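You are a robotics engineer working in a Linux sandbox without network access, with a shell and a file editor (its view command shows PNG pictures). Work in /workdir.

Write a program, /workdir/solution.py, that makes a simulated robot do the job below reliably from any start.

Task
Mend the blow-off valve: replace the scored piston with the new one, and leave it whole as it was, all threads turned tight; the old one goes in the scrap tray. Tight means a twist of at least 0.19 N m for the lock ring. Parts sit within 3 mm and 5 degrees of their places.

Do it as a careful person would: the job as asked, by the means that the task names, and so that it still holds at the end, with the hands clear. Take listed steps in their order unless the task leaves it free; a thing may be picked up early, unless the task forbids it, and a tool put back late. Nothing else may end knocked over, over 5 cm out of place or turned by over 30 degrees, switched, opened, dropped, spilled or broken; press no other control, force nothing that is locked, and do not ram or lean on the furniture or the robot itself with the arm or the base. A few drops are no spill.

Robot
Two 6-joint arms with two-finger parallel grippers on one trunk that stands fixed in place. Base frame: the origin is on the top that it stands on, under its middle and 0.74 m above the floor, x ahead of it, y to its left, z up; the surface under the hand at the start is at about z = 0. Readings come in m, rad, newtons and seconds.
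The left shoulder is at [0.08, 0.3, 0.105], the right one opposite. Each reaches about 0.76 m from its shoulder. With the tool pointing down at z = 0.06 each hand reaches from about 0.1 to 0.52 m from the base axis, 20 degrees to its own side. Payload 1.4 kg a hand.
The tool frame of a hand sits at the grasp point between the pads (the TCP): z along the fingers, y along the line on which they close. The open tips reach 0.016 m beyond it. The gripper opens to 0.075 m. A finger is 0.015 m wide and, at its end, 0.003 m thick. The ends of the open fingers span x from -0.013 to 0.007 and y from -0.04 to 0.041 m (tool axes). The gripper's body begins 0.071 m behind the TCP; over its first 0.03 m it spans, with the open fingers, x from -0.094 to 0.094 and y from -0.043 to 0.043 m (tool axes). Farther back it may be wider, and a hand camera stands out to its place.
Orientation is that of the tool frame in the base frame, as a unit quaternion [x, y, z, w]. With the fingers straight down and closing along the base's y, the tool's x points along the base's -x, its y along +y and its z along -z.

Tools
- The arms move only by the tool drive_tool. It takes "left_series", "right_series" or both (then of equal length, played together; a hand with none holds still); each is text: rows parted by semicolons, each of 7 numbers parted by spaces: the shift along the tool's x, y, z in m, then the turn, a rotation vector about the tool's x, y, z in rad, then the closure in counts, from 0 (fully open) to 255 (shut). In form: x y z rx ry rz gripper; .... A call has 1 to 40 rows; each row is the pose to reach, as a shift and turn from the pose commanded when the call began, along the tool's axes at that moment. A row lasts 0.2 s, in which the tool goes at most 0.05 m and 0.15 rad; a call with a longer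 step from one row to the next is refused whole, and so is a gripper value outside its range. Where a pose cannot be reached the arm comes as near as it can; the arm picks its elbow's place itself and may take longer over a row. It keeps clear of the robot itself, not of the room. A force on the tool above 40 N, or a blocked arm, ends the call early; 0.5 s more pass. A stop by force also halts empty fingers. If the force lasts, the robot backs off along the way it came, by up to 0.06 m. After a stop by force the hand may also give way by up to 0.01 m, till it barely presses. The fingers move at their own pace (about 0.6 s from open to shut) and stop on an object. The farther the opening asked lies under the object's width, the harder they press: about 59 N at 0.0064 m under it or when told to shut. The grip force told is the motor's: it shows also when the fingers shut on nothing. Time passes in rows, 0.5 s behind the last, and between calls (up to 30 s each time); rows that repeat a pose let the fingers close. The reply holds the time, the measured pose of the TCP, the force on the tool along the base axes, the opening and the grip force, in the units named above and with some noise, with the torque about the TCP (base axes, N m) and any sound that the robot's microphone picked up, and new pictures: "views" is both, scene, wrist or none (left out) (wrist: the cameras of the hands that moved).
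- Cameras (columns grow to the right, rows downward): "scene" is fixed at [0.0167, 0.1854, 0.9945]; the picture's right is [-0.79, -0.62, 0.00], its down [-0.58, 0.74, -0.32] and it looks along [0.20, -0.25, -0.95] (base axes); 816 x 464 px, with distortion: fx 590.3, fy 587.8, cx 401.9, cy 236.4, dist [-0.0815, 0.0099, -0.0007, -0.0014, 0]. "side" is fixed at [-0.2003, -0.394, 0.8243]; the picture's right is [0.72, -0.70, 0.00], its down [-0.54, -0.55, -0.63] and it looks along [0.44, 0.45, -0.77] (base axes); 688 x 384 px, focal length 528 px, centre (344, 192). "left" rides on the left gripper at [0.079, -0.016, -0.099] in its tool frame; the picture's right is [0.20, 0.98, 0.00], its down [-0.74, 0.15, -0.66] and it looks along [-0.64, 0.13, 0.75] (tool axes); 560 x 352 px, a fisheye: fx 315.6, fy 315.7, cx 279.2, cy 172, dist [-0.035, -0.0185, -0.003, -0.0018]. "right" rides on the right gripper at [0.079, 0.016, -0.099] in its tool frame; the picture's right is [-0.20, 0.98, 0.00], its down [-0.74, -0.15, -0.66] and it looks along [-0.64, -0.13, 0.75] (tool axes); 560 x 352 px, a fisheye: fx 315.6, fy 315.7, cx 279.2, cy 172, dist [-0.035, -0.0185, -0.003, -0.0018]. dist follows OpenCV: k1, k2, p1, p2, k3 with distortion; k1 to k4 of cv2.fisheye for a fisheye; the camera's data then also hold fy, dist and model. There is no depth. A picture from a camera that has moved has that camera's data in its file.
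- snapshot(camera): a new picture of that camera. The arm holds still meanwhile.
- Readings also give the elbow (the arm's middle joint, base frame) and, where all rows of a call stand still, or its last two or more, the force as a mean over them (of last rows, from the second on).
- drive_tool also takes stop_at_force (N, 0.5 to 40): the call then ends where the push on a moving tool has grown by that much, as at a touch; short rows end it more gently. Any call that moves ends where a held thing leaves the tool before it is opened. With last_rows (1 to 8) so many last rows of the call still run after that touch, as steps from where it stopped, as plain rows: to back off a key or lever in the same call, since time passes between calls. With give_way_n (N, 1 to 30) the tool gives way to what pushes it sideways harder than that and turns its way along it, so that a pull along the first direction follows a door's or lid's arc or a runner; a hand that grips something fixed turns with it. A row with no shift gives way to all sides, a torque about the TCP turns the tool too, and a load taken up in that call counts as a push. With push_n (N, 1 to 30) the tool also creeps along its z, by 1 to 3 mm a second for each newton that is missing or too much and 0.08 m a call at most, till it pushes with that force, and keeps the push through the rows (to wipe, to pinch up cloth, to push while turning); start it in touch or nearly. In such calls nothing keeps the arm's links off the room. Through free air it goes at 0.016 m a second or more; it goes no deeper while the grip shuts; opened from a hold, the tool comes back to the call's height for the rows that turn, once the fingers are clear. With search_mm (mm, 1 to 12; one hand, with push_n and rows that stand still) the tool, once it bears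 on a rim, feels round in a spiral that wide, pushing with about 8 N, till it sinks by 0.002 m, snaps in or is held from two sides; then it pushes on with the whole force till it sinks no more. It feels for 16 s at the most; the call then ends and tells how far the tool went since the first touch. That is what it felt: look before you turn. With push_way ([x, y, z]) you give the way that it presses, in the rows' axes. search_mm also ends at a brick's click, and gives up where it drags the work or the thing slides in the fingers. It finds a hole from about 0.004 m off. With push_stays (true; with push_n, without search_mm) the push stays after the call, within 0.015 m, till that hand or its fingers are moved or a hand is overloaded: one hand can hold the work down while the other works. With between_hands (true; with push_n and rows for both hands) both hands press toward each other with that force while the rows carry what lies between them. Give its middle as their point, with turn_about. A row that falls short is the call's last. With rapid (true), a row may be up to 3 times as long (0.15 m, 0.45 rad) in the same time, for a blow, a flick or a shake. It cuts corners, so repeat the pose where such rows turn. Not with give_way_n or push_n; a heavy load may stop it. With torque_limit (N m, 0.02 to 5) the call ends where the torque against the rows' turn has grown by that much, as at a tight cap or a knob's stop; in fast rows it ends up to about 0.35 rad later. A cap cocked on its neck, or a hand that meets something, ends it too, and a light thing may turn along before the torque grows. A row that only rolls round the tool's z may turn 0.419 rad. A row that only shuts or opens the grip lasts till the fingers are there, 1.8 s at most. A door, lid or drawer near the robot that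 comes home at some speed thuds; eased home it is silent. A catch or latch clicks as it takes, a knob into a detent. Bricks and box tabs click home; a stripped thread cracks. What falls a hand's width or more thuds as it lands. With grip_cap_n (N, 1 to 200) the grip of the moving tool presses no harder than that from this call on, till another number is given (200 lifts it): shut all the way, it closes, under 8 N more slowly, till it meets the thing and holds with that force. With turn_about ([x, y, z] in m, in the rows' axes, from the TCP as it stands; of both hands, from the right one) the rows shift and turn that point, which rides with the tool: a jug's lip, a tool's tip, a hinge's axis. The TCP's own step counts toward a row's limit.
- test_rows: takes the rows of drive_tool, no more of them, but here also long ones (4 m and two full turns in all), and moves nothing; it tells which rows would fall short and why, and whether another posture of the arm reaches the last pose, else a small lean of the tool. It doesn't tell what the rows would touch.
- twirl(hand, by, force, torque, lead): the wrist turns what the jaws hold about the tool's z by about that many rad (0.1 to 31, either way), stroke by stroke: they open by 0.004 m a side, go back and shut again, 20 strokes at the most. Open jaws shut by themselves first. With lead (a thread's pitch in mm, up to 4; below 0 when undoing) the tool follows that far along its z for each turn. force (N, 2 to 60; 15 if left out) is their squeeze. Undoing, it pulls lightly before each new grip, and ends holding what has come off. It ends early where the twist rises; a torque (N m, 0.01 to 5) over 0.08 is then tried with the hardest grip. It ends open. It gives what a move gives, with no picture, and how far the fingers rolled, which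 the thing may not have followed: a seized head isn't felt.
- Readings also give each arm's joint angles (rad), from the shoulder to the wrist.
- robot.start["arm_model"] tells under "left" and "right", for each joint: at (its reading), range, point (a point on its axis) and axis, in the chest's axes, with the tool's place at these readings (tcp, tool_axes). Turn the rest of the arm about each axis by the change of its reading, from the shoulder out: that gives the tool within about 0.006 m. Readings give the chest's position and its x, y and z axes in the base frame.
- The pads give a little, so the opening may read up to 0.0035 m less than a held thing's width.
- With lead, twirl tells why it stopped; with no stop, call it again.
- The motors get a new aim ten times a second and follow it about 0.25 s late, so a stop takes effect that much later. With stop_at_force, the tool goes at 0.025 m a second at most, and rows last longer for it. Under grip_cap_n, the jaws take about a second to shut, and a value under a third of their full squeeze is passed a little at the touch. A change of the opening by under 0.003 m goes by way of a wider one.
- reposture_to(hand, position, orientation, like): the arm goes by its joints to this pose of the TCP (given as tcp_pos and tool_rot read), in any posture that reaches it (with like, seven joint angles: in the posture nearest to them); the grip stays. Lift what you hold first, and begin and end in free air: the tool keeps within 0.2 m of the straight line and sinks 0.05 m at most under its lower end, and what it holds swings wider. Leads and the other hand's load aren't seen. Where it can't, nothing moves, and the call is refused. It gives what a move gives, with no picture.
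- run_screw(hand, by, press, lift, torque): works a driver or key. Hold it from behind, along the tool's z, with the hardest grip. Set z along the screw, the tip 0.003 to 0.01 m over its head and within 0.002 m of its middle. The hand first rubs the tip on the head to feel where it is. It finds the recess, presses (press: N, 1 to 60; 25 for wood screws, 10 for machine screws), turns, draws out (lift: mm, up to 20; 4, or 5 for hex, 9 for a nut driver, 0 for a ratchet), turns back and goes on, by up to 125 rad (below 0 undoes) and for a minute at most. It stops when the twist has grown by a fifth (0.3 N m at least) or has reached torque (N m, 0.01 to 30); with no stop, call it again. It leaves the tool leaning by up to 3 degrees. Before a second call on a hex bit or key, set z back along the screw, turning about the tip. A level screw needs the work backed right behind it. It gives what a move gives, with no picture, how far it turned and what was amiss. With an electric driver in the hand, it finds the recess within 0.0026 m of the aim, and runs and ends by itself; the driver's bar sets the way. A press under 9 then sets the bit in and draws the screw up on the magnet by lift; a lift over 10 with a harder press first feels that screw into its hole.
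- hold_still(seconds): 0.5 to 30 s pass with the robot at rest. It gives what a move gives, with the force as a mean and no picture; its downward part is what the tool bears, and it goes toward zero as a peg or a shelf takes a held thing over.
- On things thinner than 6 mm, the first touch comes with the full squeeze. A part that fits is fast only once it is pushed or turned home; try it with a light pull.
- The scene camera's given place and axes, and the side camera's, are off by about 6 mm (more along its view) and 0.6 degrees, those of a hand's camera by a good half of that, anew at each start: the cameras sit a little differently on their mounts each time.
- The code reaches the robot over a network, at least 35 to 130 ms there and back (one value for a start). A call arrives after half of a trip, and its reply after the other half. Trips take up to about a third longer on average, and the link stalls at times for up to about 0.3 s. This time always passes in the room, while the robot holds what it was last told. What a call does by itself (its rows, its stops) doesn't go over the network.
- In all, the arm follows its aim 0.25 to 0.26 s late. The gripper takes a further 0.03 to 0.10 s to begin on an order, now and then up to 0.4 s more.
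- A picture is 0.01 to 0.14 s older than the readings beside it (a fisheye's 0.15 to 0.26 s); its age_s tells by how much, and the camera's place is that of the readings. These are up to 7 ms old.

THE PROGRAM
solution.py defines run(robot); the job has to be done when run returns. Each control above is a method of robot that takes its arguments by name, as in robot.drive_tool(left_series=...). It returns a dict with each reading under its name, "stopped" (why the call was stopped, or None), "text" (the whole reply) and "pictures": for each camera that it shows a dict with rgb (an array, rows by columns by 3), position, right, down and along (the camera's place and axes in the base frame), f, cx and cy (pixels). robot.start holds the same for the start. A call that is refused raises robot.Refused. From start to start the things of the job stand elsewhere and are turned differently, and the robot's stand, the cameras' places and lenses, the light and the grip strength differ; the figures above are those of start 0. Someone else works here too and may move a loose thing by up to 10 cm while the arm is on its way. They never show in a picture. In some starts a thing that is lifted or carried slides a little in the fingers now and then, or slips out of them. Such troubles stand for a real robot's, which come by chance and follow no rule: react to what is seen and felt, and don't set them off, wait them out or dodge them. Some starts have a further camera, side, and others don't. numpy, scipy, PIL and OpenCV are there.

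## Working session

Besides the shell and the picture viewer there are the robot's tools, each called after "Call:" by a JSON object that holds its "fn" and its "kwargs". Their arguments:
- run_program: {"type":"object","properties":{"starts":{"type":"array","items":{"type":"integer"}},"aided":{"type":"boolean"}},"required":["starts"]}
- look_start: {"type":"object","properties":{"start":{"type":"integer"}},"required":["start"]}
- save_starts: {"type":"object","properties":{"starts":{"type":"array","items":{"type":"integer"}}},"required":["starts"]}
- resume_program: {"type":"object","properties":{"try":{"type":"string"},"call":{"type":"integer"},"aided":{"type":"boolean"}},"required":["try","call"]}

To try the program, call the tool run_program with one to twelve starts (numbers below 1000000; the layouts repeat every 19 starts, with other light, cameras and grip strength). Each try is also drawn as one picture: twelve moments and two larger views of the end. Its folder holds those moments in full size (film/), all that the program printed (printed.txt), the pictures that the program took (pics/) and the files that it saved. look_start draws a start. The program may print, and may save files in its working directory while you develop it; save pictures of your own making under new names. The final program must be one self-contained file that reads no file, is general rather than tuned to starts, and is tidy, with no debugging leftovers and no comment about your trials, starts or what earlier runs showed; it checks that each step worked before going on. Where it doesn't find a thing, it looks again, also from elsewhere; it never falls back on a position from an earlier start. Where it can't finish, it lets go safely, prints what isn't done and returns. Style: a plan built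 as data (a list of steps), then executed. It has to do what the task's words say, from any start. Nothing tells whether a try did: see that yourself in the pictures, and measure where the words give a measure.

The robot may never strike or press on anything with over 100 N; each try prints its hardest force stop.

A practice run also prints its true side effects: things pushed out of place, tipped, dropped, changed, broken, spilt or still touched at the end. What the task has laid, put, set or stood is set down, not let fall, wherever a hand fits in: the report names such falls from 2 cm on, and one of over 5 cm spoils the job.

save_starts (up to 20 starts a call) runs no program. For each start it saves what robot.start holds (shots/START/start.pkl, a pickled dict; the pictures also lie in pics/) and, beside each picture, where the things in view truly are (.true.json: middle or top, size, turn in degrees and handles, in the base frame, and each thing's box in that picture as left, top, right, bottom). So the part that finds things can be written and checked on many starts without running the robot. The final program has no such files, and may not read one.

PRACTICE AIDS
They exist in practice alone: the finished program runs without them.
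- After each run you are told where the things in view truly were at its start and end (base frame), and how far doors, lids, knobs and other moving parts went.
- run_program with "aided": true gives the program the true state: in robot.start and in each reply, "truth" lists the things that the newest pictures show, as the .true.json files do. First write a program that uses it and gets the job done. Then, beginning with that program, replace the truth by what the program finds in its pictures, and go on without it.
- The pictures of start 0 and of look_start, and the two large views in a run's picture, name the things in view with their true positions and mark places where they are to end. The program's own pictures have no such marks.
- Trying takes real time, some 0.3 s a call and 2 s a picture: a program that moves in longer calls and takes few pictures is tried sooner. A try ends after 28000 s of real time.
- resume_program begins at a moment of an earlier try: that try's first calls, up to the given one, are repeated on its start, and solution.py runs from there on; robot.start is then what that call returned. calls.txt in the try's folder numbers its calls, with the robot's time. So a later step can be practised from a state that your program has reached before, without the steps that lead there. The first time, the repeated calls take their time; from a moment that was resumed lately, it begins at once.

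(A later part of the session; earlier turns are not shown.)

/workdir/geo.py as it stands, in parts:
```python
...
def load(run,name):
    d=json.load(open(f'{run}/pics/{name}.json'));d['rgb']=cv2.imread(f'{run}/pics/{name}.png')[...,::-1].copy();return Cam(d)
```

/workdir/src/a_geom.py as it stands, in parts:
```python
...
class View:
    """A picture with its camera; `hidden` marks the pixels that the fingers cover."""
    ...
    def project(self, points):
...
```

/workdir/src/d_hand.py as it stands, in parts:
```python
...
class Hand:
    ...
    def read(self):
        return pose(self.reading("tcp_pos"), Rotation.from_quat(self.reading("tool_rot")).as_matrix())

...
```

```bash
cd /workdir && ls && cat mk.sh && cat src/a_geom.py src/b_shapes.py src/c_parts.py
```

```text
D.pkl
bundle.py
errm.py
exp.py
finger.pkl
finger2.pkl
fingerfit.py
fingerfit2.py
geo.py
kin.py
lg.py
lib0.py
mk.sh
mont.py
pics
runs
shots
solution.py
src
start0
v
valvefit.py
vb.py
views.pkl
views2.pkl
vis.py
cat src/[a-z]_*.py src/dev.py ${1:-exp.py} > solution.py
import copy

import cv2
import numpy as np
from scipy.spatial.transform import Rotation

MM = 0.001
DEG = np.pi / 180
UP = np.array([0.0, 0.0, 1.0])
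inv = np.linalg.inv
norm = np.linalg.norm


class Trouble(Exception):
    """A step did not work and cannot be made to."""


# ---------------------------------------------------------------- poses (4 x 4 matrices)

def pose(p=(0, 0, 0), R=np.eye(3)):
    T = np.eye(4)
    T[:3, :3], T[:3, 3] = R, p
    return T


def turn(vector):
    return cv2.Rodrigues(np.asarray(vector, float))[0]


def carry(T, points):
    return np.asarray(points) @ T[:3, :3].T + T[:3, 3]


def nudge(T, step):
    """T shifted by step[:3] and turned about its own origin by step[3:]."""
    return pose(T[:3, 3] + step[:3], turn(step[3:]) @ T[:3, :3])


def gap(A, B):
    """The nudge that takes B to A."""
    return np.r_[A[:3, 3] - B[:3, 3], Rotation.from_matrix(A[:3, :3] @ B[:3, :3].T).as_rotvec()]


def shifted(T, shift):
    return pose(T[:3, 3] + shift, T[:3, :3])


def at_height(T, z):
    return pose([T[0, 3], T[1, 3], z], T[:3, :3])


def heading(yaw):
    return np.array([np.cos(yaw), np.sin(yaw), 0.0])


def downward(p, yaw, lean=0.0):
    """Fingers down at p, the hand camera looking along yaw; lean swings the tips that way."""
    return pose(p, turn(yaw * UP) @ turn([0, -lean, 0]) @ np.diag([-1.0, 1.0, -1.0]))


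def yaw_of(T):
    return np.arctan2(-T[0, 1], T[1, 1])


def tilt_of(T):
    return np.arccos(np.clip(T[2, 2], -1, 1))


def wrap(angle):
    return (angle + np.pi) % (2 * np.pi) - np.pi


# ---------------------------------------------------------------- pictures

class View:
    """A picture with its camera; `hidden` marks the pixels that the fingers cover."""

    def __init__(self, data):
        axes = np.array([data["right"], data["down"], data["along"]], float).T
        self.T = pose(data["position"], Rotation.from_matrix(axes).as_matrix())
        self.focal = np.array([data["f"], data.get("fy", data["f"])], float)
        self.centre = np.array([data["cx"], data["cy"]], float)
        self.fisheye = data.get("model") == "fisheye"
        self.k = np.array(data.get("dist", [0] * 5), float)
        self.rgb = np.asarray(data["rgb"])
        self.image = cv2.GaussianBlur(self.rgb.astype(np.float32), (0, 0), 0.7)
        self.size = np.array(self.rgb.shape[1::-1])
        self.hidden = np.zeros(self.rgb.shape[:2], bool)

    @property
    def eye(self):
        return self.T[:3, 3]

    def placed(self, T):
        view = copy.copy(self)
        view.T = T
        return view

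    def _bend(self, t):
        k, s = self.k, t * t
        return 1 + s * (k[0] + s * (k[1] + s * (k[2] + s * k[3])))

    def _warp(self, m):
        k, x, y = self.k, m[..., 0], m[..., 1]
        s = np.minimum(x * x + y * y, 1.5)
        g = s * (k[0] + s * (k[1] + s * k[4]))
        return np.stack([x * g + 2 * k[2] * x * y + k[3] * (s + 2 * x * x),
                         y * g + 2 * k[3] * x * y + k[2] * (s + 2 * y * y)], -1)

    def project(self, points):
        q = (np.asarray(points, float) - self.eye) @ self.T[:3, :3]
        if self.fisheye:
            r = np.hypot(q[..., 0], q[..., 1]) + 1e-12
            t = np.minimum(np.arctan2(r, q[..., 2]), 1.4)
            m = q[..., :2] * (t * self._bend(t) / r)[..., None]
        else:
            m = q[..., :2] / q[..., 2:]
            m = m + self._warp(m)
        return m * self.focal + self.centre

    def rays(self, pixels):
        m = (np.asarray(pixels, float) - self.centre) / self.focal
        if self.fisheye:
            t = d = norm(m, axis=-1, keepdims=True) + 1e-12
            for _ in range(12):
                t = np.minimum(d / self._bend(t), 1.4)
            q = np.concatenate([m * np.sin(t) / d, np.cos(t)], -1)
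        else:
            n = m
            for _ in range(8):
                n = m - self._warp(n)
            q = np.concatenate([n, np.ones_like(n[..., :1])], -1)
        return q / norm(q, axis=-1, keepdims=True) @ self.T[:3, :3].T

    def on_level(self, pixels, z):
        rays = self.rays(pixels)
        return self.eye + rays * (z - self.eye[2]) / rays[..., 2:]

    def shows(self, points, margin=5):
        uv = np.round(self.project(points)).astype(int)
        inside = ((uv >= margin) & (uv < self.size - margin)).all(-1)
        uv = np.clip(uv, 0, self.size - 1)
        return inside & ~self.hidden[uv[..., 1], uv[..., 0]]

    def sample(self, image, pixels):
        q = np.asarray(pixels, np.float32)
        return cv2.remap(image, q[..., 0], q[..., 1], cv2.INTER_CUBIC, borderMode=cv2.BORDER_REPLICATE)


# ---------------------------------------------------------------- solids, by their visible edges

class Slab:
    """A flat box round the z axis (mm)."""

    def __init__(self, half_x, half_y, low, high, count, levels):
        self.half = np.array([half_x, half_y]) * MM
        self.low, self.high = low * MM, high * MM
        self.count, self.levels = count, np.array(levels) * MM

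    def holds(self, P):
        return ((abs(P[..., :2]) < self.half - 0.3 * MM).all(-1)
                & (P[..., 2] < self.high - 0.3 * MM) & (P[..., 2] > self.low - MM))

    def edges(self, eye):
        corners = np.array([[1, 1], [-1, 1], [-1, -1], [1, -1]]) * self.half
        for z in self.levels:
            for a, b in zip(corners, np.roll(corners, -1, 0)):
                yield line(np.r_[a, z], np.r_[b, z], self.count, 0.04)


class Turned:
    """A solid of revolution (mm). Outline rows, bottom up: radius, height, edge points on that
    circle. `bore` is the radius of a hole through it, `marks` are further visible circles."""

    def __init__(self, outline, bore=0.0, marks=(), at=(0, 0), flank=8):
        self.outline = np.array(outline, float) * [MM, MM, 1]
        self.circles = np.array([*outline, *marks], float) * [MM, MM, 1]
        self.bore, self.at, self.flank = bore * MM, np.r_[at, 0] * MM, flank

    def holds(self, P):
        P = P - self.at
        r, play = np.hypot(P[..., 0], P[..., 1]), 0.2 * MM
        heights = self.outline[:, 1] + 1e-7 * np.arange(len(self.outline))
        wall = np.minimum(*(np.interp(P[..., 2] + d, heights, self.outline[:, 0], 0, 0) for d in (play, -play)))
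        return (r < wall - play) & (r >= self.bore + play * (self.bore > 0))

    def edges(self, eye):
        eye = eye - self.at
        facing, away = np.arctan2(eye[1], eye[0]), max(np.hypot(eye[0], eye[1]), 1e-6)
        for r, z, count in self.circles:
            if count:
                a = facing + np.arange(count) * 2 * np.pi / count
                yield (np.c_[r * np.cos(a), r * np.sin(a), 0 * a + z] + self.at,
                       np.c_[-np.sin(a), np.cos(a), 0 * a])
        for (r0, z0, _), (r1, z1, _) in zip(self.outline, self.outline[1:]):
            if self.flank and z1 - z0 > 4.5 * MM:
                side = np.arccos(np.clip((r0 + (r1 - r0) * (eye[2] - z0) / (z1 - z0)) / away, -1, 1))
                for u in heading(facing + side), heading(facing - side):
                    yield line(self.at + r0 * u + z0 * UP, self.at + r1 * u + z1 * UP, self.flank, 0.12)


class Horn:
    """The valve's outlet: it only hides other edges."""

    def holds(self, P):
        return (P[..., 0] < 0) & (P[..., 0] > -53 * MM) & (np.hypot(P[..., 1], P[..., 2] - 32 * MM) < 17 * MM)

    def edges(self, eye):
        return []


def line(a, b, count, inset):
    t = np.linspace(inset, 1 - inset, count)[:, None]
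    return a + (b - a) * t, np.tile((b - a) / norm(b - a), (count, 1))


SIGHT_STEPS = np.r_[np.arange(0.8, 16, 0.8), np.arange(16, 150, 3)] * MM


def all_edges(view, shape, T):
    found = [edge for solid in shape for edge in solid.edges(carry(inv(T), view.eye))]
    return carry(T, np.vstack([e[0] for e in found])), np.vstack([e[1] for e in found]) @ T[:3, :3].T


def in_sight(view, points, bodies):
    toward = view.eye - points
    toward /= norm(toward, axis=1, keepdims=True)
    lines = points[:, None] + toward[:, None] * SIGHT_STEPS[:, None]
    free = np.ones(len(points), bool)
    for shape, T in bodies:
        local = carry(inv(T), lines)
        for solid in shape:
            free &= ~solid.holds(local).any(1)
    return free


def visible_edges(view, shape, T, others=()):
    P, D = all_edges(view, shape, T)
    keep = view.shows(P) & in_sight(view, P, [(shape, T), *others])
    return P[keep], D[keep]


# ---------------------------------------------------------------- fitting edges to a picture

def edge_normals(view, P, D):
    uv = view.project(P)
    along = view.project(P + 1e-4 * D) - uv
    along /= norm(along, axis=1, keepdims=True) + 1e-12
    return uv, np.c_[-along[:, 1], along[:, 0]]


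def edge_candidates(view, uv, normals, reach):
    """Offsets along each normal, and how clear an edge lies there (0 to 1)."""
    s = np.arange(-reach - 1, reach + 1.01, 0.5)
    across = uv[:, None] + normals[:, None] * s[:, None]
    along = np.c_[normals[:, 1], -normals[:, 0]][:, None]
    profile = sum(view.sample(view.image, across + k * along) for k in (-1, 0, 1)) / 3
    slope = norm(profile[:, 2:] - profile[:, :-2], axis=2)
    a, b, c = slope[:, :-2], slope[:, 1:-1], slope[:, 2:]
    peak = (b > a) & (b >= c)
    offsets = s[2:-2] + 0.25 * peak * (a - c) / np.minimum(a - 2 * b + c, -1e-6)
    contrast = b / (profile[:, 2:-2].mean(2) + 25)
    return offsets, peak * np.clip((contrast - 0.04) / 0.16, 0, 1)


def nearest_edges(offsets, clarity, expected, blur):
    weights = clarity * np.exp(-0.5 * ((offsets - expected[:, None]) / blur) ** 2)
    total = weights.sum(1)
    return (weights * offsets).sum(1) / (total + 1e-9), total / (total + 0.15)


def edge_jacobian(view, P, uv, normals, origin):
    g = np.stack([((view.project(P + 1e-5 * e) - uv) * normals).sum(1) / 1e-5 for e in np.eye(3)], 1)
    return np.c_[g, np.cross(P - origin, g)]


def fit_edges(view, edges_at, start, expected, spread, blurs=(4, 2.5, 1.5, 0.9, 0.7)):
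    """Refines the pose `start` of a thing that is expected at `expected`, give or take `spread`.
    Returns the pose, the share of its edges that the picture bears out, and the information."""
    T, prior = start, np.diag(np.asarray(spread, float) ** -2)
    for blur in blurs:
        P, D = edges_at(T)
        if len(P) < 12:
            return T, 0.0, np.zeros((6, 6))
        uv, normals = edge_normals(view, P, D)
        offsets, clarity = edge_candidates(view, uv, normals, np.ceil(2.5 * blur))
        J = edge_jacobian(view, P, uv, normals, T[:3, 3])
        step, pull = np.zeros(6), prior @ gap(expected, T)
        for _ in range(4):
            target, support = nearest_edges(offsets, clarity, J @ step, blur)
            weighted = J.T * support / (1.5 * blur) ** 2
            step = np.linalg.solve(weighted @ J + prior, weighted @ target + pull)
        T = nudge(T, step)
    return T, support.mean(), weighted @ J


def search_edges(view, P, D, reach, turns=(0,), zooms=(1,)):
    """The rigid motion that slides edges over the picture to where they match it best."""
    image = cv2.GaussianBlur(view.rgb.astype(np.float32), (0, 0), 1.3)
    level = 8 * (image.mean(2, keepdims=True) + 25)
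    gx, gy = cv2.Sobel(image, -1, 1, 0) / level, cv2.Sobel(image, -1, 0, 1) / level
    xx, xy, yy = (gx * gx).sum(2), (gx * gy).sum(2), (gy * gy).sum(2)
    maps, rim, blank = [], 40, 0.15
    for a in np.arange(12) * np.pi / 12:
        c, s = np.cos(a), np.sin(a)
        square = np.clip(xx * c * c + 2 * xy * c * s + yy * s * s, 0, xx + yy)
        match = np.clip((np.sqrt(square) - 1.5 * np.sqrt(xx + yy - square)) / 0.1, 0, 1)
        match[view.hidden] = blank
        maps.append(np.pad(match, reach + rim, constant_values=blank))
    middle = P.mean(0)
    ray = middle - view.eye
    best = (-1.0,)
    for angle in turns:
        R = turn(angle * ray / norm(ray))
        for zoom in zooms:
            M = pose(view.eye + ray / zoom - R @ middle, R)
            uv, normals = edge_normals(view, carry(M, P), D @ R.T)
            kinds = np.round(np.arctan2(normals[:, 1], normals[:, 0]) * 12 / np.pi).astype(int) % 12
            uv = np.clip(np.round(uv).astype(int) + rim, 0, view.size + 2 * rim - 1)
            votes = sum(maps[k][v:v + 2 * reach + 1:2, u:u + 2 * reach + 1:2] for (u, v), k in zip(uv, kinds))
            row, column = np.unravel_index(votes.argmax(), votes.shape)
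            if votes[row, column] > best[0]:
                best = votes[row, column], M, 2 * np.array([column, row]) - reach
    _, M, slide = best
    uv = view.project(middle)
    R = turn(np.cross(view.rays(uv), view.rays(uv + slide)))
    return pose(view.eye - R @ view.eye, R) @ M


def fit_shape(view, shape, expected, spread, others=(), reach=0, turns=(0,), zooms=(1,), start=None, **options):
    start = expected if start is None else start
    if reach:
        P, D = all_edges(view, shape, start)
        keep = in_sight(view, P, [(shape, start), *others])
        if keep.sum() >= 12:
            start = search_edges(view, P[keep], D[keep], reach, turns, zooms) @ start
    return fit_edges(view, lambda T: visible_edges(view, shape, T, others), start, expected, spread, **options)


# ---------------------------------------------------------------- the valve and its parts (mm)

BASE = [Slab(49.6, 64.6, 1, 9.6, 36, (9.6, 1)), Slab(24.3, 40.4, 9.6, 15.7, 18, (15.7,)), Horn(),
        *(Turned([(3.75, 9.6, 0), (3.75, 11.9, 8)], at=(41 * a, 56 * b), flank=0) for a in (1, -1) for b in (1, -1)),
        Turned([(22.3, 15.7, 30), (22.3, 52, 0)])]
WHOLE = BASE + [Turned([(28.5, 52.5, 40), (28.5, 71.2, 40)]),
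                Turned([(18.5, 71, 0), (18.5, 103.6, 36), (15.1, 107.1, 30), (2.9, 107.1, 0), (2.9, 119, 0)])]
```

```bash
cd /workdir && cat src/d_hand.py src/dev.py exp.py && cat mont.py lg.py && ls runs runs/008_start0 runs/008_start0/views
```

```text
# ---------------------------------------------------------------- one arm with its hand

OPEN = 0.075
TIP = 0.016
# Outlines of the finger next to the camera and of the other one: x, outward from the pad, z (mm).
FINGERS = np.array([
    [[5.3, 24.8, -51.0], [5.45, 7.66, -10.2], [5.4, 2.7, 17.66], [4.84, 0, 16.74], [-11.45, 0, 11.25], [-31.67, 0, -26.58]],
    [[5.88, 24.41, -51.22], [6.17, 7.1, -10.61], [6.3, 2.2, 16.12], [5.26, 0, 16.4], [-6.63, 0, 15.95], [-33.95, 0, -20.16]],
])


class Chain:
    """Forward and inverse kinematics from the robot's arm model."""

    def __init__(self, model, chest):
        used = norm(model["axis"], axis=1) > 0.5
        self.used = used
        self.rest = np.array(model["at"])[used]
        self.low, self.high = np.array(model["range"])[used].T
        self.points = carry(chest, np.array(model["point"])[used])
        self.axes = np.array(model["axis"])[used] @ chest[:3, :3].T
        self.axes /= norm(self.axes, axis=1, keepdims=True)
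        self.tool = chest @ pose(model["tcp"], Rotation.from_matrix(np.array(model["tool_axes"]).T).as_matrix())

    def forward(self, q):
        """The tool's pose and its Jacobian."""
        T, axes, points = np.eye(4), [], []
        for angle, axis, point in zip(q - self.rest, self.axes, self.points):
            axes.append(T[:3, :3] @ axis)
            points.append(carry(T, point))
            R = turn(angle * axis)
            T = T @ pose(point - R @ point, R)
        T = T @ self.tool
        return T, np.c_[np.cross(axes, T[:3, 3] - np.array(points)), axes].T

    def inverse(self, target):
        """Joint angles for a pose, their limits ignored; None where it is out of reach."""
        q = self.rest.copy()
        offset = target[:2, 3] - self.points[0, :2]
        bearing = np.arctan2(offset[1], offset[0])
        q[0] = bearing * self.axes[0, 2]
        q[5] = wrap(yaw_of(target) - bearing) * self.axes[5, 2]
        for _ in range(40):
            T, J = self.forward(q)
            miss = gap(target, T)
            if norm(miss) < 1e-5:
                return q
            step = np.linalg.solve(J.T @ J + 1e-5 * np.eye(6), J.T @ miss)
            q = q + step * min(1, 0.4 / abs(step).max())
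        return None


class Hand:
    """Moves in true poses. What the motors read is corrected by joint offsets and a shift,
    both learnt from the camera's fixes on the valve, and by what the last fix left over."""

    OFFSET_SPREAD = np.r_[np.array([2, 0.4, 0.4, 3.5, 2.5, 2.5]) * DEG, 0.025, 0.025, 0.015]
    FIX_SPREAD = np.r_[np.array([0.7, 0.7, 0.7]) * MM, np.array([0.2, 0.2, 0.25]) * DEG]

    def __init__(self, link, name):
        self.link, self.name = link, name
        self.side = 1 if name == "left" else -1
        state = link.state
        chest = pose(state["chest position"], np.array(state["chest axes"]).T)
        self.chain = Chain(state["arm_model"][name], chest)
        self.base = self.chain.points[0] * [1, 1, 0]
        self.mount = inv(self.read()) @ View(state["pictures"][name]).T
        self.closure, self.aim = 0, self.read()
        self.offsets, self.leftover = np.zeros(9), np.zeros(6)
        self.information = np.diag(self.OFFSET_SPREAD ** -2)
        self.evidence = np.zeros(9)
        self._learn(self.read(), np.array([0.012, 0.012, 0.006, 1, 1, 1]))

    # ---- readings

    def reading(self, key):
        return self.link.state[f"{self.name}_{key}"]

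    @property
    def width(self):
        return self.reading("width")

    @property
    def joints(self):
        return np.array(self.reading("joint angles"))[self.chain.used]

    def read(self):
        return pose(self.reading("tcp_pos"), Rotation.from_quat(self.reading("tool_rot")).as_matrix())

    def _modelled(self):
        q = self.joints
        bend = self.chain.forward(q + self.offsets[:6])[0] @ inv(self.chain.forward(q)[0])
        return shifted(bend @ self.read(), self.offsets[6:])

    @property
    def T(self):
        """Where the tool truly is, as far as is known."""
        return nudge(self._modelled(), self.leftover)

    def _learn(self, true, spread):
        H = np.c_[self.chain.forward(self.joints + self.offsets[:6])[1], np.eye(6)[:, :3]]
        seen = gap(true, self._modelled()) + H @ self.offsets
        self.information += H.T / spread ** 2 @ H
        self.evidence += H.T / spread ** 2 @ seen
        self.offsets = np.linalg.solve(self.information, self.evidence)

    def fix(self, true, spread=0.0):
        self._learn(true, np.hypot(self.FIX_SPREAD, spread))
        self.leftover = gap(true, self._modelled())

    def joints_for(self, target):
        q = self.chain.inverse(shifted(nudge(target, -self.leftover), -self.offsets[6:]))
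        return None if q is None else q - self.offsets[:6]

    def slack(self, target):
        """How far (rad) the joints stay from their ends at a pose; below 0 it is out of reach."""
        q = self.joints_for(target)
        return -1.0 if q is None else min((q - self.chain.low).min(), (self.chain.high - q).min())

    # ---- camera

    def _finger(self, which, outline):
        sign = (1 - 2 * which) * -self.side
        outline = np.array(outline) * MM
        return outline * [1, sign, 1] + [0, sign * self.width / 2, 0]

    def find_mount(self):
        """Finds where the camera sits on the hand from the outlines of the open fingers."""
        view = self.link.picture(self.name).placed(self.mount)
        edges = [line(a, b, count, 0.12) for which in (0, 1)
                 for points in [self._finger(which, FINGERS[which])]
                 for a, b, count in zip(points, points[1:], (14, 8, 2, 4, 20))]
        P, D = np.vstack([e[0] for e in edges]), np.vstack([e[1] for e in edges])
        start = search_edges(view, P, D, 24, zooms=(0.94, 0.97, 1, 1.03, 1.06))
        start = pose(carry(start, P.mean(0)) - P.mean(0))
        T, support, _ = fit_edges(view, lambda T: (carry(T, P), D @ T[:3, :3].T), start, np.eye(4),
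                                  [0.004] * 3 + [0.2 * DEG] * 3, blurs=(5, 3, 2, 1.2, 0.7, 0.5))
        if support > 0.6:
            self.mount = inv(T) @ self.mount
        return support > 0.6

    def look(self):
        view = self.link.picture(self.name).placed(self.mount)
        covered = np.zeros(view.hidden.shape, np.uint8)
        for which, finger in enumerate(FINGERS):
            for inner in [*finger[4:], [-58, 0, -70]], [[6, 0, -70]]:
                points = self._finger(which, [[6, 28, -75], [6, 27, -56], *finger[:4], *inner, [6, 0, -85]])
                border = np.vstack([line(a, b, 5, 0)[0] for a, b in zip(points, np.roll(points, -1, 0))])
                cv2.fillPoly(covered, [np.round(view.project(border)).astype(np.int32)], 1)
        covered[int(view.project([0.03, 0, -0.062])[1]):] = 1
        view.hidden = cv2.dilate(covered, np.ones((7, 7), np.uint8)) > 0
        return view.placed(self.T @ self.mount)

    # ---- motion

    def rows(self, poses, **options):
        """Plays poses given relative to the present command."""
        rows = [" ".join(f"{x:.5f}" for x in gap(T, np.eye(4))) + f" {self.closure}" for T in poses]
        reply = self.link.call("drive_tool", **{f"{self.name}_series": ";".join(rows)}, **options)
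        self.aim = self.read() if reply["stopped"] else self.aim @ poses[-1]
        return reply

    def _as_read(self, target):
        q = self.joints_for(target)
        return self.chain.forward(q)[0] if q is not None else target @ inv(self.T) @ self.read()

    def follow(self, targets, step=0.025, rest=2, **options):
        """Commands a line through true poses, on from the last command."""
        path = [self.aim]
        for target in targets:
            start, way = path[-1], gap(self._as_read(target), path[-1])
            count = int(max(1, np.ceil(norm(way[:3]) / step), np.ceil(norm(way[3:]) / 0.14)))
            path += [nudge(start, way * (i + 1) / count) for i in range(count)]
        path = path[1:] + path[-1:] * rest
        while True:
            reply = self.rows([inv(self.aim) @ T for T in path[:40]], **options)
            path = path[40:]
            if reply["stopped"] or not path:
                return reply

    def move(self, *targets, **options):
        """Like follow, in free air: what the arm lags behind its command is made up for."""
        self.aim = self.read()
        return self.follow(targets, **options)

    def settle(self, target, within=0.7 * MM, tries=5, **options):
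        for _ in range(tries):
            self.move(target, **options)
            miss = gap(target, self.T)
            if norm(miss[:2]) < within and abs(miss[2]) < 2 * within and norm(miss[3:]) < 12 * within:
                break

    def jaws(self, width, **options):
        self.closure = int(np.clip(round(255 * (1 - width / OPEN)), 0, 255))
        return self.rows([np.eye(4)], **options)


class Link:
    """The robot, with its newest readings."""

    def __init__(self, robot):
        self.robot, self.state = robot, dict(robot.start)

    def call(self, name, **arguments):
        reply = getattr(self.robot, name)(**arguments)
        self.state.update({key: value for key, value in reply.items() if key != "pictures"})
        return reply

    def picture(self, camera):
        return View(self.call("snapshot", camera=camera)["pictures"][camera])


import pickle as _pk, sys as _sys, os as _os
np.set_printoptions(precision=1,suppress=True,linewidth=200)
_out=open('out.txt','w',buffering=1)
def say(*a): print(*a,file=_out)
class Rec:
    "logs every call"
    def __init__(s,robot): s._r=robot; s.start=robot.start; s.Refused=robot.Refused; s.n=0; s.f=open('log.pkl','wb'); _pk.dump(robot.start,s.f)
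    def __getattr__(s,name):
        def f(**kw):
            s.n+=1
            r=getattr(s._r,name)(**kw); _pk.dump((s.n,name,kw,{k:v for k,v in r.items() if k!='pictures'},{c:{k:v for k,v in p.items() if k!='rgb'} for c,p in r.get('pictures',{}).items()}),s.f); s.f.flush()
            if r.get('stopped'): say('   #',s.n,name,'STOP',r['stopped'])
            x=[l for l in r['text'].split('\n') if not l.startswith(('left','right','chest','time_s','taken','stopped'))]
            if x: say('   #',s.n,name,x)
            return r
        return f
def show(h,tag='',V=None):
    T=h.T;p=T[:3,3]-(0 if V is None else V[:3,3])
    say('#%d'%h.link.robot.n,tag,'t%.0f'%h.link.state['time_s'],h.name[0],p*1000,'tilt',T[:2,2]/DEG,'yaw %.0f'%(yaw_of(T)/DEG),'F',h.reading('wrist_force'),'Tz',h.reading('ft_torque')[2],'w %.1f'%(h.width*1000),h.reading('finger_force'))
def keep(link,obj,tag=''):
    r=link.robot;link.robot=None;st=link.state;link.state={k:v for k,v in st.items() if k!='pictures'}
    class P(_pk.Pickler): pass
    import types
    _sys.modules.setdefault(__name__,types.ModuleType(__name__)).__dict__.update({k:v for k,v in globals().items() if isinstance(v,type)})
    _pk.dump((link,obj),open('state_%d.pkl'%r.n,'wb'));link.robot=r;link.state=st;say('kept',r.n,tag)
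def restore(robot,run,n):
    import types
    _sys.modules.setdefault(__name__,types.ModuleType(__name__)).__dict__.update({k:v for k,v in globals().items() if isinstance(v,type)})
    link,obj=_pk.load(open(f'/workdir/runs/{run}/state_{n}.pkl','rb'));link.robot=Rec(robot);link.robot.n=n;return link,obj
def dump_view(view,link,tag):
    v=copy.copy(view);d=dict(v.__dict__);del d['image'];_os.makedirs('views',exist_ok=True);_pk.dump(d,open('views/%04d_%s.pkl'%(link.robot.n,tag),'wb'))
def vfix(h,V,shape,tag='',first=False,others=()):
    view=h.look()
    T,q,H=fit_shape(view,shape,V,[.02]*3+[.1]*3 if first else [.003]*3+[.01]*3,others,reach=70 if first else 10,turns=(-.07,0,.07) if first else (0,),zooms=(.92,1,1.08) if first else (1,))
    true=V@inv(T)@h.T;say('fix',tag,'%.2f'%q,gap(true,h.T)*[1e3,1e3,1e3,57.3,57.3,57.3])
    if q>0.5: h.fix(true)
    view=view.placed(h.T@h.mount);dump_view(view,h.link,tag);return view
def tr(L,*names):
    say('      truth',[(t['name'],t['centre'],t['yaw'],t['tilt']) for t in L.state.get('truth',[]) if 'centre' in t and (any(n in t['name'] for n in names) if names else not any(n in t['name'] for n in ('tray','leaf','tub','aero')))])
def bearing(h,p): return np.arctan2(*(np.array(p)-h.base)[1::-1])
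def survey(h,V,rad,tag):
    v=V[:3,3]
    for d,z,dy,ln in ((0.05,0.15,0,0),(0.07,0.12,0.7,0),(0.07,0.08,0,0.3),(0.06,0.12,-0.6,0),(0.02,0.14,0,0)):
        h.move(downward(v-d*heading(rad+dy)+z*UP,rad+dy,ln));vfix(h,V,BASE,tag)
def put(h,L,S,z,tag,da=0):
    S=np.array(S);a=bearing(h,S)+da
    h.move(downward(S+0.15*UP,a));dump_view(h.look(),L,tag+'air');h.settle(downward(S+(z+0.012)*UP,a),tries=2);dump_view(h.look(),L,tag+'air')
    h.follow([downward(S+(z-0.01)*UP,a)],step=0.002,stop_at_force=3);show(h,'set');dump_view(h.look(),L,tag+'down')
    h.jaws(min(OPEN,h.width+0.02));h.move(downward(S+(z+0.04)*UP,a));h.jaws(OPEN);dump_view(h.look(),L,tag+'table');tr(L)
    h.move(downward(S+(z+0.02)*UP-0.06*heading(a),a,0.3));dump_view(h.look(),L,tag+'table')
    h.move(downward(S+(z+0.05)*UP-0.04*heading(a),a));dump_view(h.look(),L,tag+'table')
    h.move(downward(S+0.15*UP,a))
def take(h,L,V,z,w,cap,tag,ups):
    v=V[:3,3];rad=bearing(h,v)
    h.jaws(w);h.settle(downward(v+(z+0.03)*UP,rad));vfix(h,V,BASE,tag);h.settle(downward(v+z*UP,rad));vfix(h,V,BASE,tag);show(h,'',V);keep(L,(h,V))
    h.jaws(0,grip_cap_n=cap);show(h,'grip',V);vfix(h,V,BASE,tag+'grip')
    for u in ups:
        h.follow([downward(v+(z+u)*UP,rad)],step=0.004);show(h,'up',V);vfix(h,V,BASE,tag+'held');tr(L,'spring','scored')
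    L.picture('left')
def run(robot):
    L,(h,o,V)=restore(robot,'007_start0',144);v=V[:3,3]
    rad=bearing(h,v)
    put(h,L,[0.32,-0.33,0],0.042,'dome')
    survey(h,V,rad,'seat')
    take(h,L,V,0.103,0.045,8,'seat',(0.015,0.04))
    put(h,L,[0.11,-0.13,0],0.017,'seat')
    survey(h,V,rad,'spring')
    take(h,L,V,0.089,0.045,8,'spring',(0.02,0.05))
    put(h,L,[0.31,-0.11,0],0.035,'spring')
    survey(h,V,rad,'piston')
    take(h,L,V,0.084,0.03,20,'piston',(0.02,0.05))
    keep(L,(h,o,V))
import sys,cv2,numpy as np,glob,os
def mont(files,out,cols=2,scale=1.5,rot=True):
    ims=[]
    for f in files:
        im=cv2.imread(f) if isinstance(f,str) else f
        if isinstance(f,str) and rot and ('left' in f or 'right' in f): im=im[::-1,::-1].copy()
        im=cv2.resize(im,(int(560*scale),int(352*scale)),interpolation=cv2.INTER_CUBIC)
        if isinstance(f,str): cv2.putText(im,os.path.basename(f)[:-4],(5,20),0,0.6,(0,255,255),2)
        ims.append(im)
    while len(ims)%cols: ims.append(ims[0]*0)
    cv2.imwrite(out,np.vstack([np.hstack(ims[i:i+cols]) for i in range(0,len(ims),cols)]))
if __name__=='__main__':
    d=sys.argv[1]; cols=int(sys.argv[2]); sc=float(sys.argv[3])
    fs=[]
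    for p in sys.argv[4:]: fs+=sorted(glob.glob(f'{d}/pics/{p}*.png'))
    mont(fs,'v/m.png',cols,sc)
import pickle,sys
def rd(run):
    f=open(f'{run}/log.pkl','rb');st=pickle.load(f);o=[]
    while 1:
        try:o.append(pickle.load(f))
        except EOFError:break
    return st,o
if __name__=='__main__':
    st,o=rd(sys.argv[1])
    for n,name,kw,r,p in o:
        if str(n) in sys.argv[2:]: print(n,name,kw,'\n'.join(l for l in r['text'].split('\n') if not l.startswith(('chest',)) and 'elbow' not in l))
runs:
002_start0
003_start14
003_start6
004_start6
005_start0
006_start0
007_start0
008_start0

runs/008_start0:
calls.txt
film
film.png
log.pkl
out.txt
pics
printed.txt
solution.py
state_181.pkl
state_223.pkl
state_264.pkl
state_271.pkl
views

runs/008_start0/views:
0146_domeair.pkl
0149_domeair.pkl
0151_domedown.pkl
0155_dometable.pkl
0157_dometable.pkl
0159_dometable.pkl
0162_seat.pkl
0164_seat.pkl
0166_seat.pkl
0168_seat.pkl
0170_seat.pkl
0175_seat.pkl
0181_seat.pkl
0183_seatgrip.pkl
0185_seatheld.pkl
0187_seatheld.pkl
0190_seatair.pkl
0193_seatair.pkl
0195_seatdown.pkl
0199_seattable.pkl
0201_seattable.pkl
0203_seattable.pkl
0206_spring.pkl
0208_spring.pkl
0210_spring.pkl
0212_spring.pkl
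0214_spring.pkl
0221_spring.pkl
0223_spring.pkl
0225_springgrip.pkl
0227_springheld.pkl
0229_springheld.pkl
0232_springair.pkl
0235_springair.pkl
0237_springdown.pkl
0241_springtable.pkl
0243_springtable.pkl
0245_springtable.pkl
0248_piston.pkl
0250_piston.pkl
0252_piston.pkl
0254_piston.pkl
0256_piston.pkl
0260_piston.pkl
0264_piston.pkl
0266_pistongrip.pkl
0268_pistonheld.pkl
0270_pistonheld.pkl
```

```bash
cd /workdir && cat > ov.py <<'EOF'
"offline helpers on top of src"
import glob,pickle,os,sys
for f in sorted(glob.glob('/workdir/src/[a-z]_*.py')): exec(compile(open(f).read(),f,'exec'))
np.set_printoptions(precision=2,suppress=True,linewidth=200)
def lv(p):
    f=sorted(glob.glob(p if p.startswith('/') or p.startswith('runs') else 'runs/'+p))[0]
    v=View.__new__(View);v.__dict__.update(pickle.load(open(f,'rb')));v.image=cv2.GaussianBlur(v.rgb.astype(np.float32),(0,0),0.7);v.name=os.path.basename(f)[:-4];return v
def crop(v,centre=None,half=90,size=450,draws=(),gain=1.0,gamma=1.0):
    c=np.array([280,176.]) if centre is None else (v.project(centre) if len(centre)==3 else np.array(centre,float))
    s=size/2/half;sg=-1 if v.fisheye else 1
    M=np.array([[sg*s,0,size/2-sg*s*c[0]],[0,sg*s,size/2-sg*s*c[1]]])
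    im=cv2.warpAffine(v.rgb[...,::-1].copy(),M,(size,size),flags=cv2.INTER_CUBIC)
    im=np.clip(255*(im/255.*gain)**gamma,0,255).astype(np.uint8)
    for P,col in draws:
        if len(P)==0: continue
        uv=(v.project(P) if np.shape(P)[1]==3 else np.array(P))@M[:,:2].T+M[:,2]
        for u in uv: cv2.circle(im,(int(u[0]*16),int(u[1]*16)),16,col,-1,cv2.LINE_AA,4)
    cv2.putText(im,getattr(v,'name',''),(3,14),0,0.5,(0,255,255),1)
    return im
def tile(ims,cols,out='v/m.png'):
    ims=list(ims)
    while len(ims)%cols: ims.append(ims[0]*0)
    cv2.imwrite(out,np.vstack([np.hstack(ims[i:i+cols]) for i in range(0,len(ims),cols)]))
def full(v,scale=1,draws=()):
    im=cv2.resize(v.rgb[...,::-1].copy(),None,fx=scale,fy=scale,interpolation=cv2.INTER_CUBIC)
    for P,col in draws:
        if len(P)==0: continue
        for u in ((v.project(P) if np.shape(P)[1]==3 else np.array(P))+.5)*scale-.5: cv2.circle(im,(int(u[0]*16),int(u[1]*16)),14,col,-1,cv2.LINE_AA,4)
    if v.fisheye: im=im[::-1,::-1].copy()
    cv2.putText(im,getattr(v,'name',''),(3,14),0,0.5,(0,255,255),1)
    return im
EOF
cat runs/008_start0/out.txt | cut -c1-220 | head -80
python3 - <<'EOF'
import os;os.chdir('/workdir')
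exec(open('ov.py').read())
tile([full(lv('008*/views/%04d*'%n)) for n in (149,157,159,162,166,181,185,193,201,206,210,227)],3)
EOF
```

```text
   # 150 drive_tool STOP stopped in row 3 (right hand): the force on the tool changed by as much as was asked; the commanded pose now lies on the row's line, as far along as the tool got
#150 set t222 r [ 317.4 -329.2   49.8] tilt [-0.4  0. ] yaw -7 F [-0.3, -0.4, -1.5] Tz 0.04 w 36.4 16.1
      truth [('new piston', [0.289, 0.124, 0.027], 101.0, 0), ('piston spring', [0.215, -0.02, 0.072], -90.0, 0), ('spring seat', [0.215, -0.019, 0.093], -90.0, 0), ('valve dome', [0.324, -0.323, 0.031], -157.0, 0), ('lo
fix seat 0.76 [ 0.1 -3.3  0.   1.2 -0.2  0.3]
fix seat 0.79 [-1.3  0.7  0.2  0.1 -0.1  0.4]
fix seat 0.84 [ 1.4 -1.2 -1.5 -0.1 -0.5 -0.1]
fix seat 0.81 [-0.2  0.6  0.2  0.2  0.  -0.2]
fix seat 0.68 [-2.6  0.8 -1.2  0.1 -0.5 -0.2]
fix seat 0.68 [ 0.3  0.3  0.4 -0.3  0.3 -0. ]
fix seat 0.67 [ 0.9 -0.7  1.7 -0.3  0.5  0.3]
#181  t256 r [  1.7  -0.3 105.2] tilt [-0.4 -0.2] yaw 61 F [-0.7, 0.5, 0.6] Tz -0.01 w 45.1 0.0
kept 181 
#182 grip t258 r [  1.5   0.1 104.7] tilt [-0.4 -0.1] yaw 61 F [-0.6, -0.3, -0.4] Tz -0.05 w 27.2 5.9
fix seatgrip 0.67 [ 0.4  0.9 -0.2 -0.2  0.  -0.2]
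#184 up t261 r [  1.4   1.4 114.9] tilt [-0.   0.1] yaw 61 F [0.0, 0.5, -1.0] Tz 0.03 w 27.2 6.6
fix seatheld 0.71 [ 0.7 -0.4  0.8 -0.1  0.2  0.1]
      truth [('piston spring', [0.216, -0.02, 0.072], -90.0, 0), ('spring seat', [0.217, -0.021, 0.103], -89.0, 2), ('scored piston', [0.215, -0.02, 0.057], -90.0, 0)]
#186 up t263 r [  2.4   1.5 143.4] tilt [-0.   0.5] yaw 61 F [0.4, -0.9, -1.7] Tz 0.02 w 27.2 6.0
fix seatheld 0.68 [ 0.3  0.3 -1.1  0.1  0.1 -0.1]
      truth [('piston spring', [0.216, -0.02, 0.072], -90.0, 0), ('spring seat', [0.217, -0.02, 0.131], -89.0, 2), ('scored piston', [0.215, -0.02, 0.057], -90.0, 0)]
   # 194 drive_tool STOP stopped in row 3 (right hand): the force on the tool changed by as much as was asked; the commanded pose now lies on the row's line, as far along as the tool got
#194 set t270 r [ 109.7 -131.    26.8] tilt [-0.1 -0.3] yaw 74 F [0.4, 2.4, 0.0] Tz -0.04 w 27.2 6.1
      truth [('new piston', [0.289, 0.124, 0.027], 101.0, 0), ('piston spring', [0.216, -0.02, 0.072], -90.0, 0), ('spring seat', [0.111, -0.132, 0.008], -76.0, 0), ('valve dome', [0.324, -0.323, 0.031], -157.0, 0), ('lo
fix spring 0.80 [-1.4 -0.6 -0.1  0.8 -0.2  0.3]
fix spring 0.80 [-0.3  0.1  0.7 -0.2 -0.  -0. ]
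fix spring 0.84 [ 1.7 -1.1 -1.  -0.1 -0.5 -0. ]
fix spring 0.81 [ 0.1  0.3 -0.3  0.2  0.1 -0.1]
fix spring 0.75 [-3.   1.6  2.  -0.6  0.2  0.1]
fix spring 0.72 [ 2.1 -0.6 -0.4 -0.2  0.4  0.2]
fix spring 0.71 [ 1.1 -0.7  0.2 -0.2  0.2 -0.3]
#223  t300 r [ 1.5 -1.  88.5] tilt [-0.5 -0.2] yaw 61 F [0.8, 1.2, 1.1] Tz 0.02 w 45.1 0.0
kept 223 
#224 grip t303 r [ 1.2 -0.6 88.5] tilt [-0.5 -0.2] yaw 61 F [-0.2, 2.0, -1.1] Tz -0.01 w 24.4 7.0
fix springgrip 0.75 [-0.4  0.3  0.2 -0.   0.1  0.2]
#226 up t306 r [  0.4  -0.1 105.9] tilt [-0.5 -0.3] yaw 61 F [1.5, -0.3, -1.3] Tz 0.03 w 24.4 7.2
fix springheld 0.74 [ 0.6  0.7 -0.2 -0.1  0.1 -0.1]
      truth [('piston spring', [0.216, -0.02, 0.089], -90.0, 1), ('spring seat', [0.111, -0.132, 0.008], -76.0, 0), ('scored piston', [0.216, -0.02, 0.057], -90.0, 0)]
#228 up t308 r [  0.2  -0.  136.1] tilt [-0.5 -0.4] yaw 61 F [1.3, -1.8, -1.9] Tz 0.01 w 24.4 7.4
fix springheld 0.71 [-0.4  0.3 -0.3  0.1 -0.1 -0.1]
      truth [('piston spring', [0.215, -0.021, 0.119], -90.0, 1), ('spring seat', [0.111, -0.132, 0.008], -76.0, 0), ('scored piston', [0.216, -0.02, 0.057], -90.0, 0)]
   # 236 drive_tool STOP stopped in row 3 (right hand): the force on the tool changed by as much as was asked; the commanded pose now lies on the row's line, as far along as the tool got
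#236 set t316 r [ 310.4 -111.1   44.9] tilt [-0.4 -0.1] yaw 37 F [-1.6, -0.5, 0.3] Tz -0.01 w 24.4 7.0
      truth [('new piston', [0.289, 0.124, 0.027], 101.0, 0), ('piston spring', [0.312, -0.111, 0.016], -113.0, 0), ('spring seat', [0.111, -0.132, 0.008], -76.0, 0), ('valve dome', [0.324, -0.323, 0.031], -157.0, 0), ('
fix piston 0.82 [-0.8 -1.5 -0.6  0.9 -0.6 -0.3]
fix piston 0.79 [-1.8  0.8  0.6 -0.1 -0.2  0.3]
fix piston 0.84 [ 2.7 -1.3 -0.9 -0.2 -0.4  0. ]
fix piston 0.81 [-0.2  0.5 -0.6  0.3  0.2 -0.1]
fix piston 0.75 [-2.6  1.3  1.3 -0.4  0.1 -0.1]
fix piston 0.75 [ 1.  -0.4 -0.4 -0.2  0.1 -0. ]
fix piston 0.75 [ 1.  -0.8 -0.1  0.1  0.1 -0.1]
#264  t347 r [ 1.3 -0.8 82.7] tilt [-0.2 -0. ] yaw 61 F [1.4, 0.5, 1.0] Tz -0.01 w 30.0 0.1
kept 264 
#265 grip t349 r [ 0.3  0.3 83.2] tilt [-0.3  0.4] yaw 61 F [0.8, 3.3, 0.5] Tz -0.04 w 11.2 18.9
fix pistongrip 0.75 [ 0.2  0.   0.1 -0.   0.1  0.1]
#267 up t352 r [ 0.6  1.1 99.3] tilt [-0.6  0. ] yaw 61 F [0.6, -0.9, -2.1] Tz 0.03 w 11.2 18.9
fix pistonheld 0.74 [ 0.3  0.6  0.3 -0.2  0.2 -0.1]
      truth [('piston spring', [0.312, -0.111, 0.016], -113.0, 0), ('spring seat', [0.111, -0.132, 0.008], -76.0, 0), ('scored piston', [0.216, -0.02, 0.073], -90.0, 1)]
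#269 up t354 r [  1.8   0.6 129.7] tilt [-0.2 -0.2] yaw 61 F [1.0, 1.0, -0.7] Tz 0.01 w 11.2 18.7
fix pistonheld 0.69 [ 0.3  0.5  0.4 -0.3  0.3  0.1]
      truth [('piston spring', [0.312, -0.111, 0.016], -113.0, 0), ('spring seat', [0.111, -0.132, 0.008], -76.0, 0), ('scored piston', [0.217, -0.021, 0.103], -90.0, 0)]
kept 271 
```

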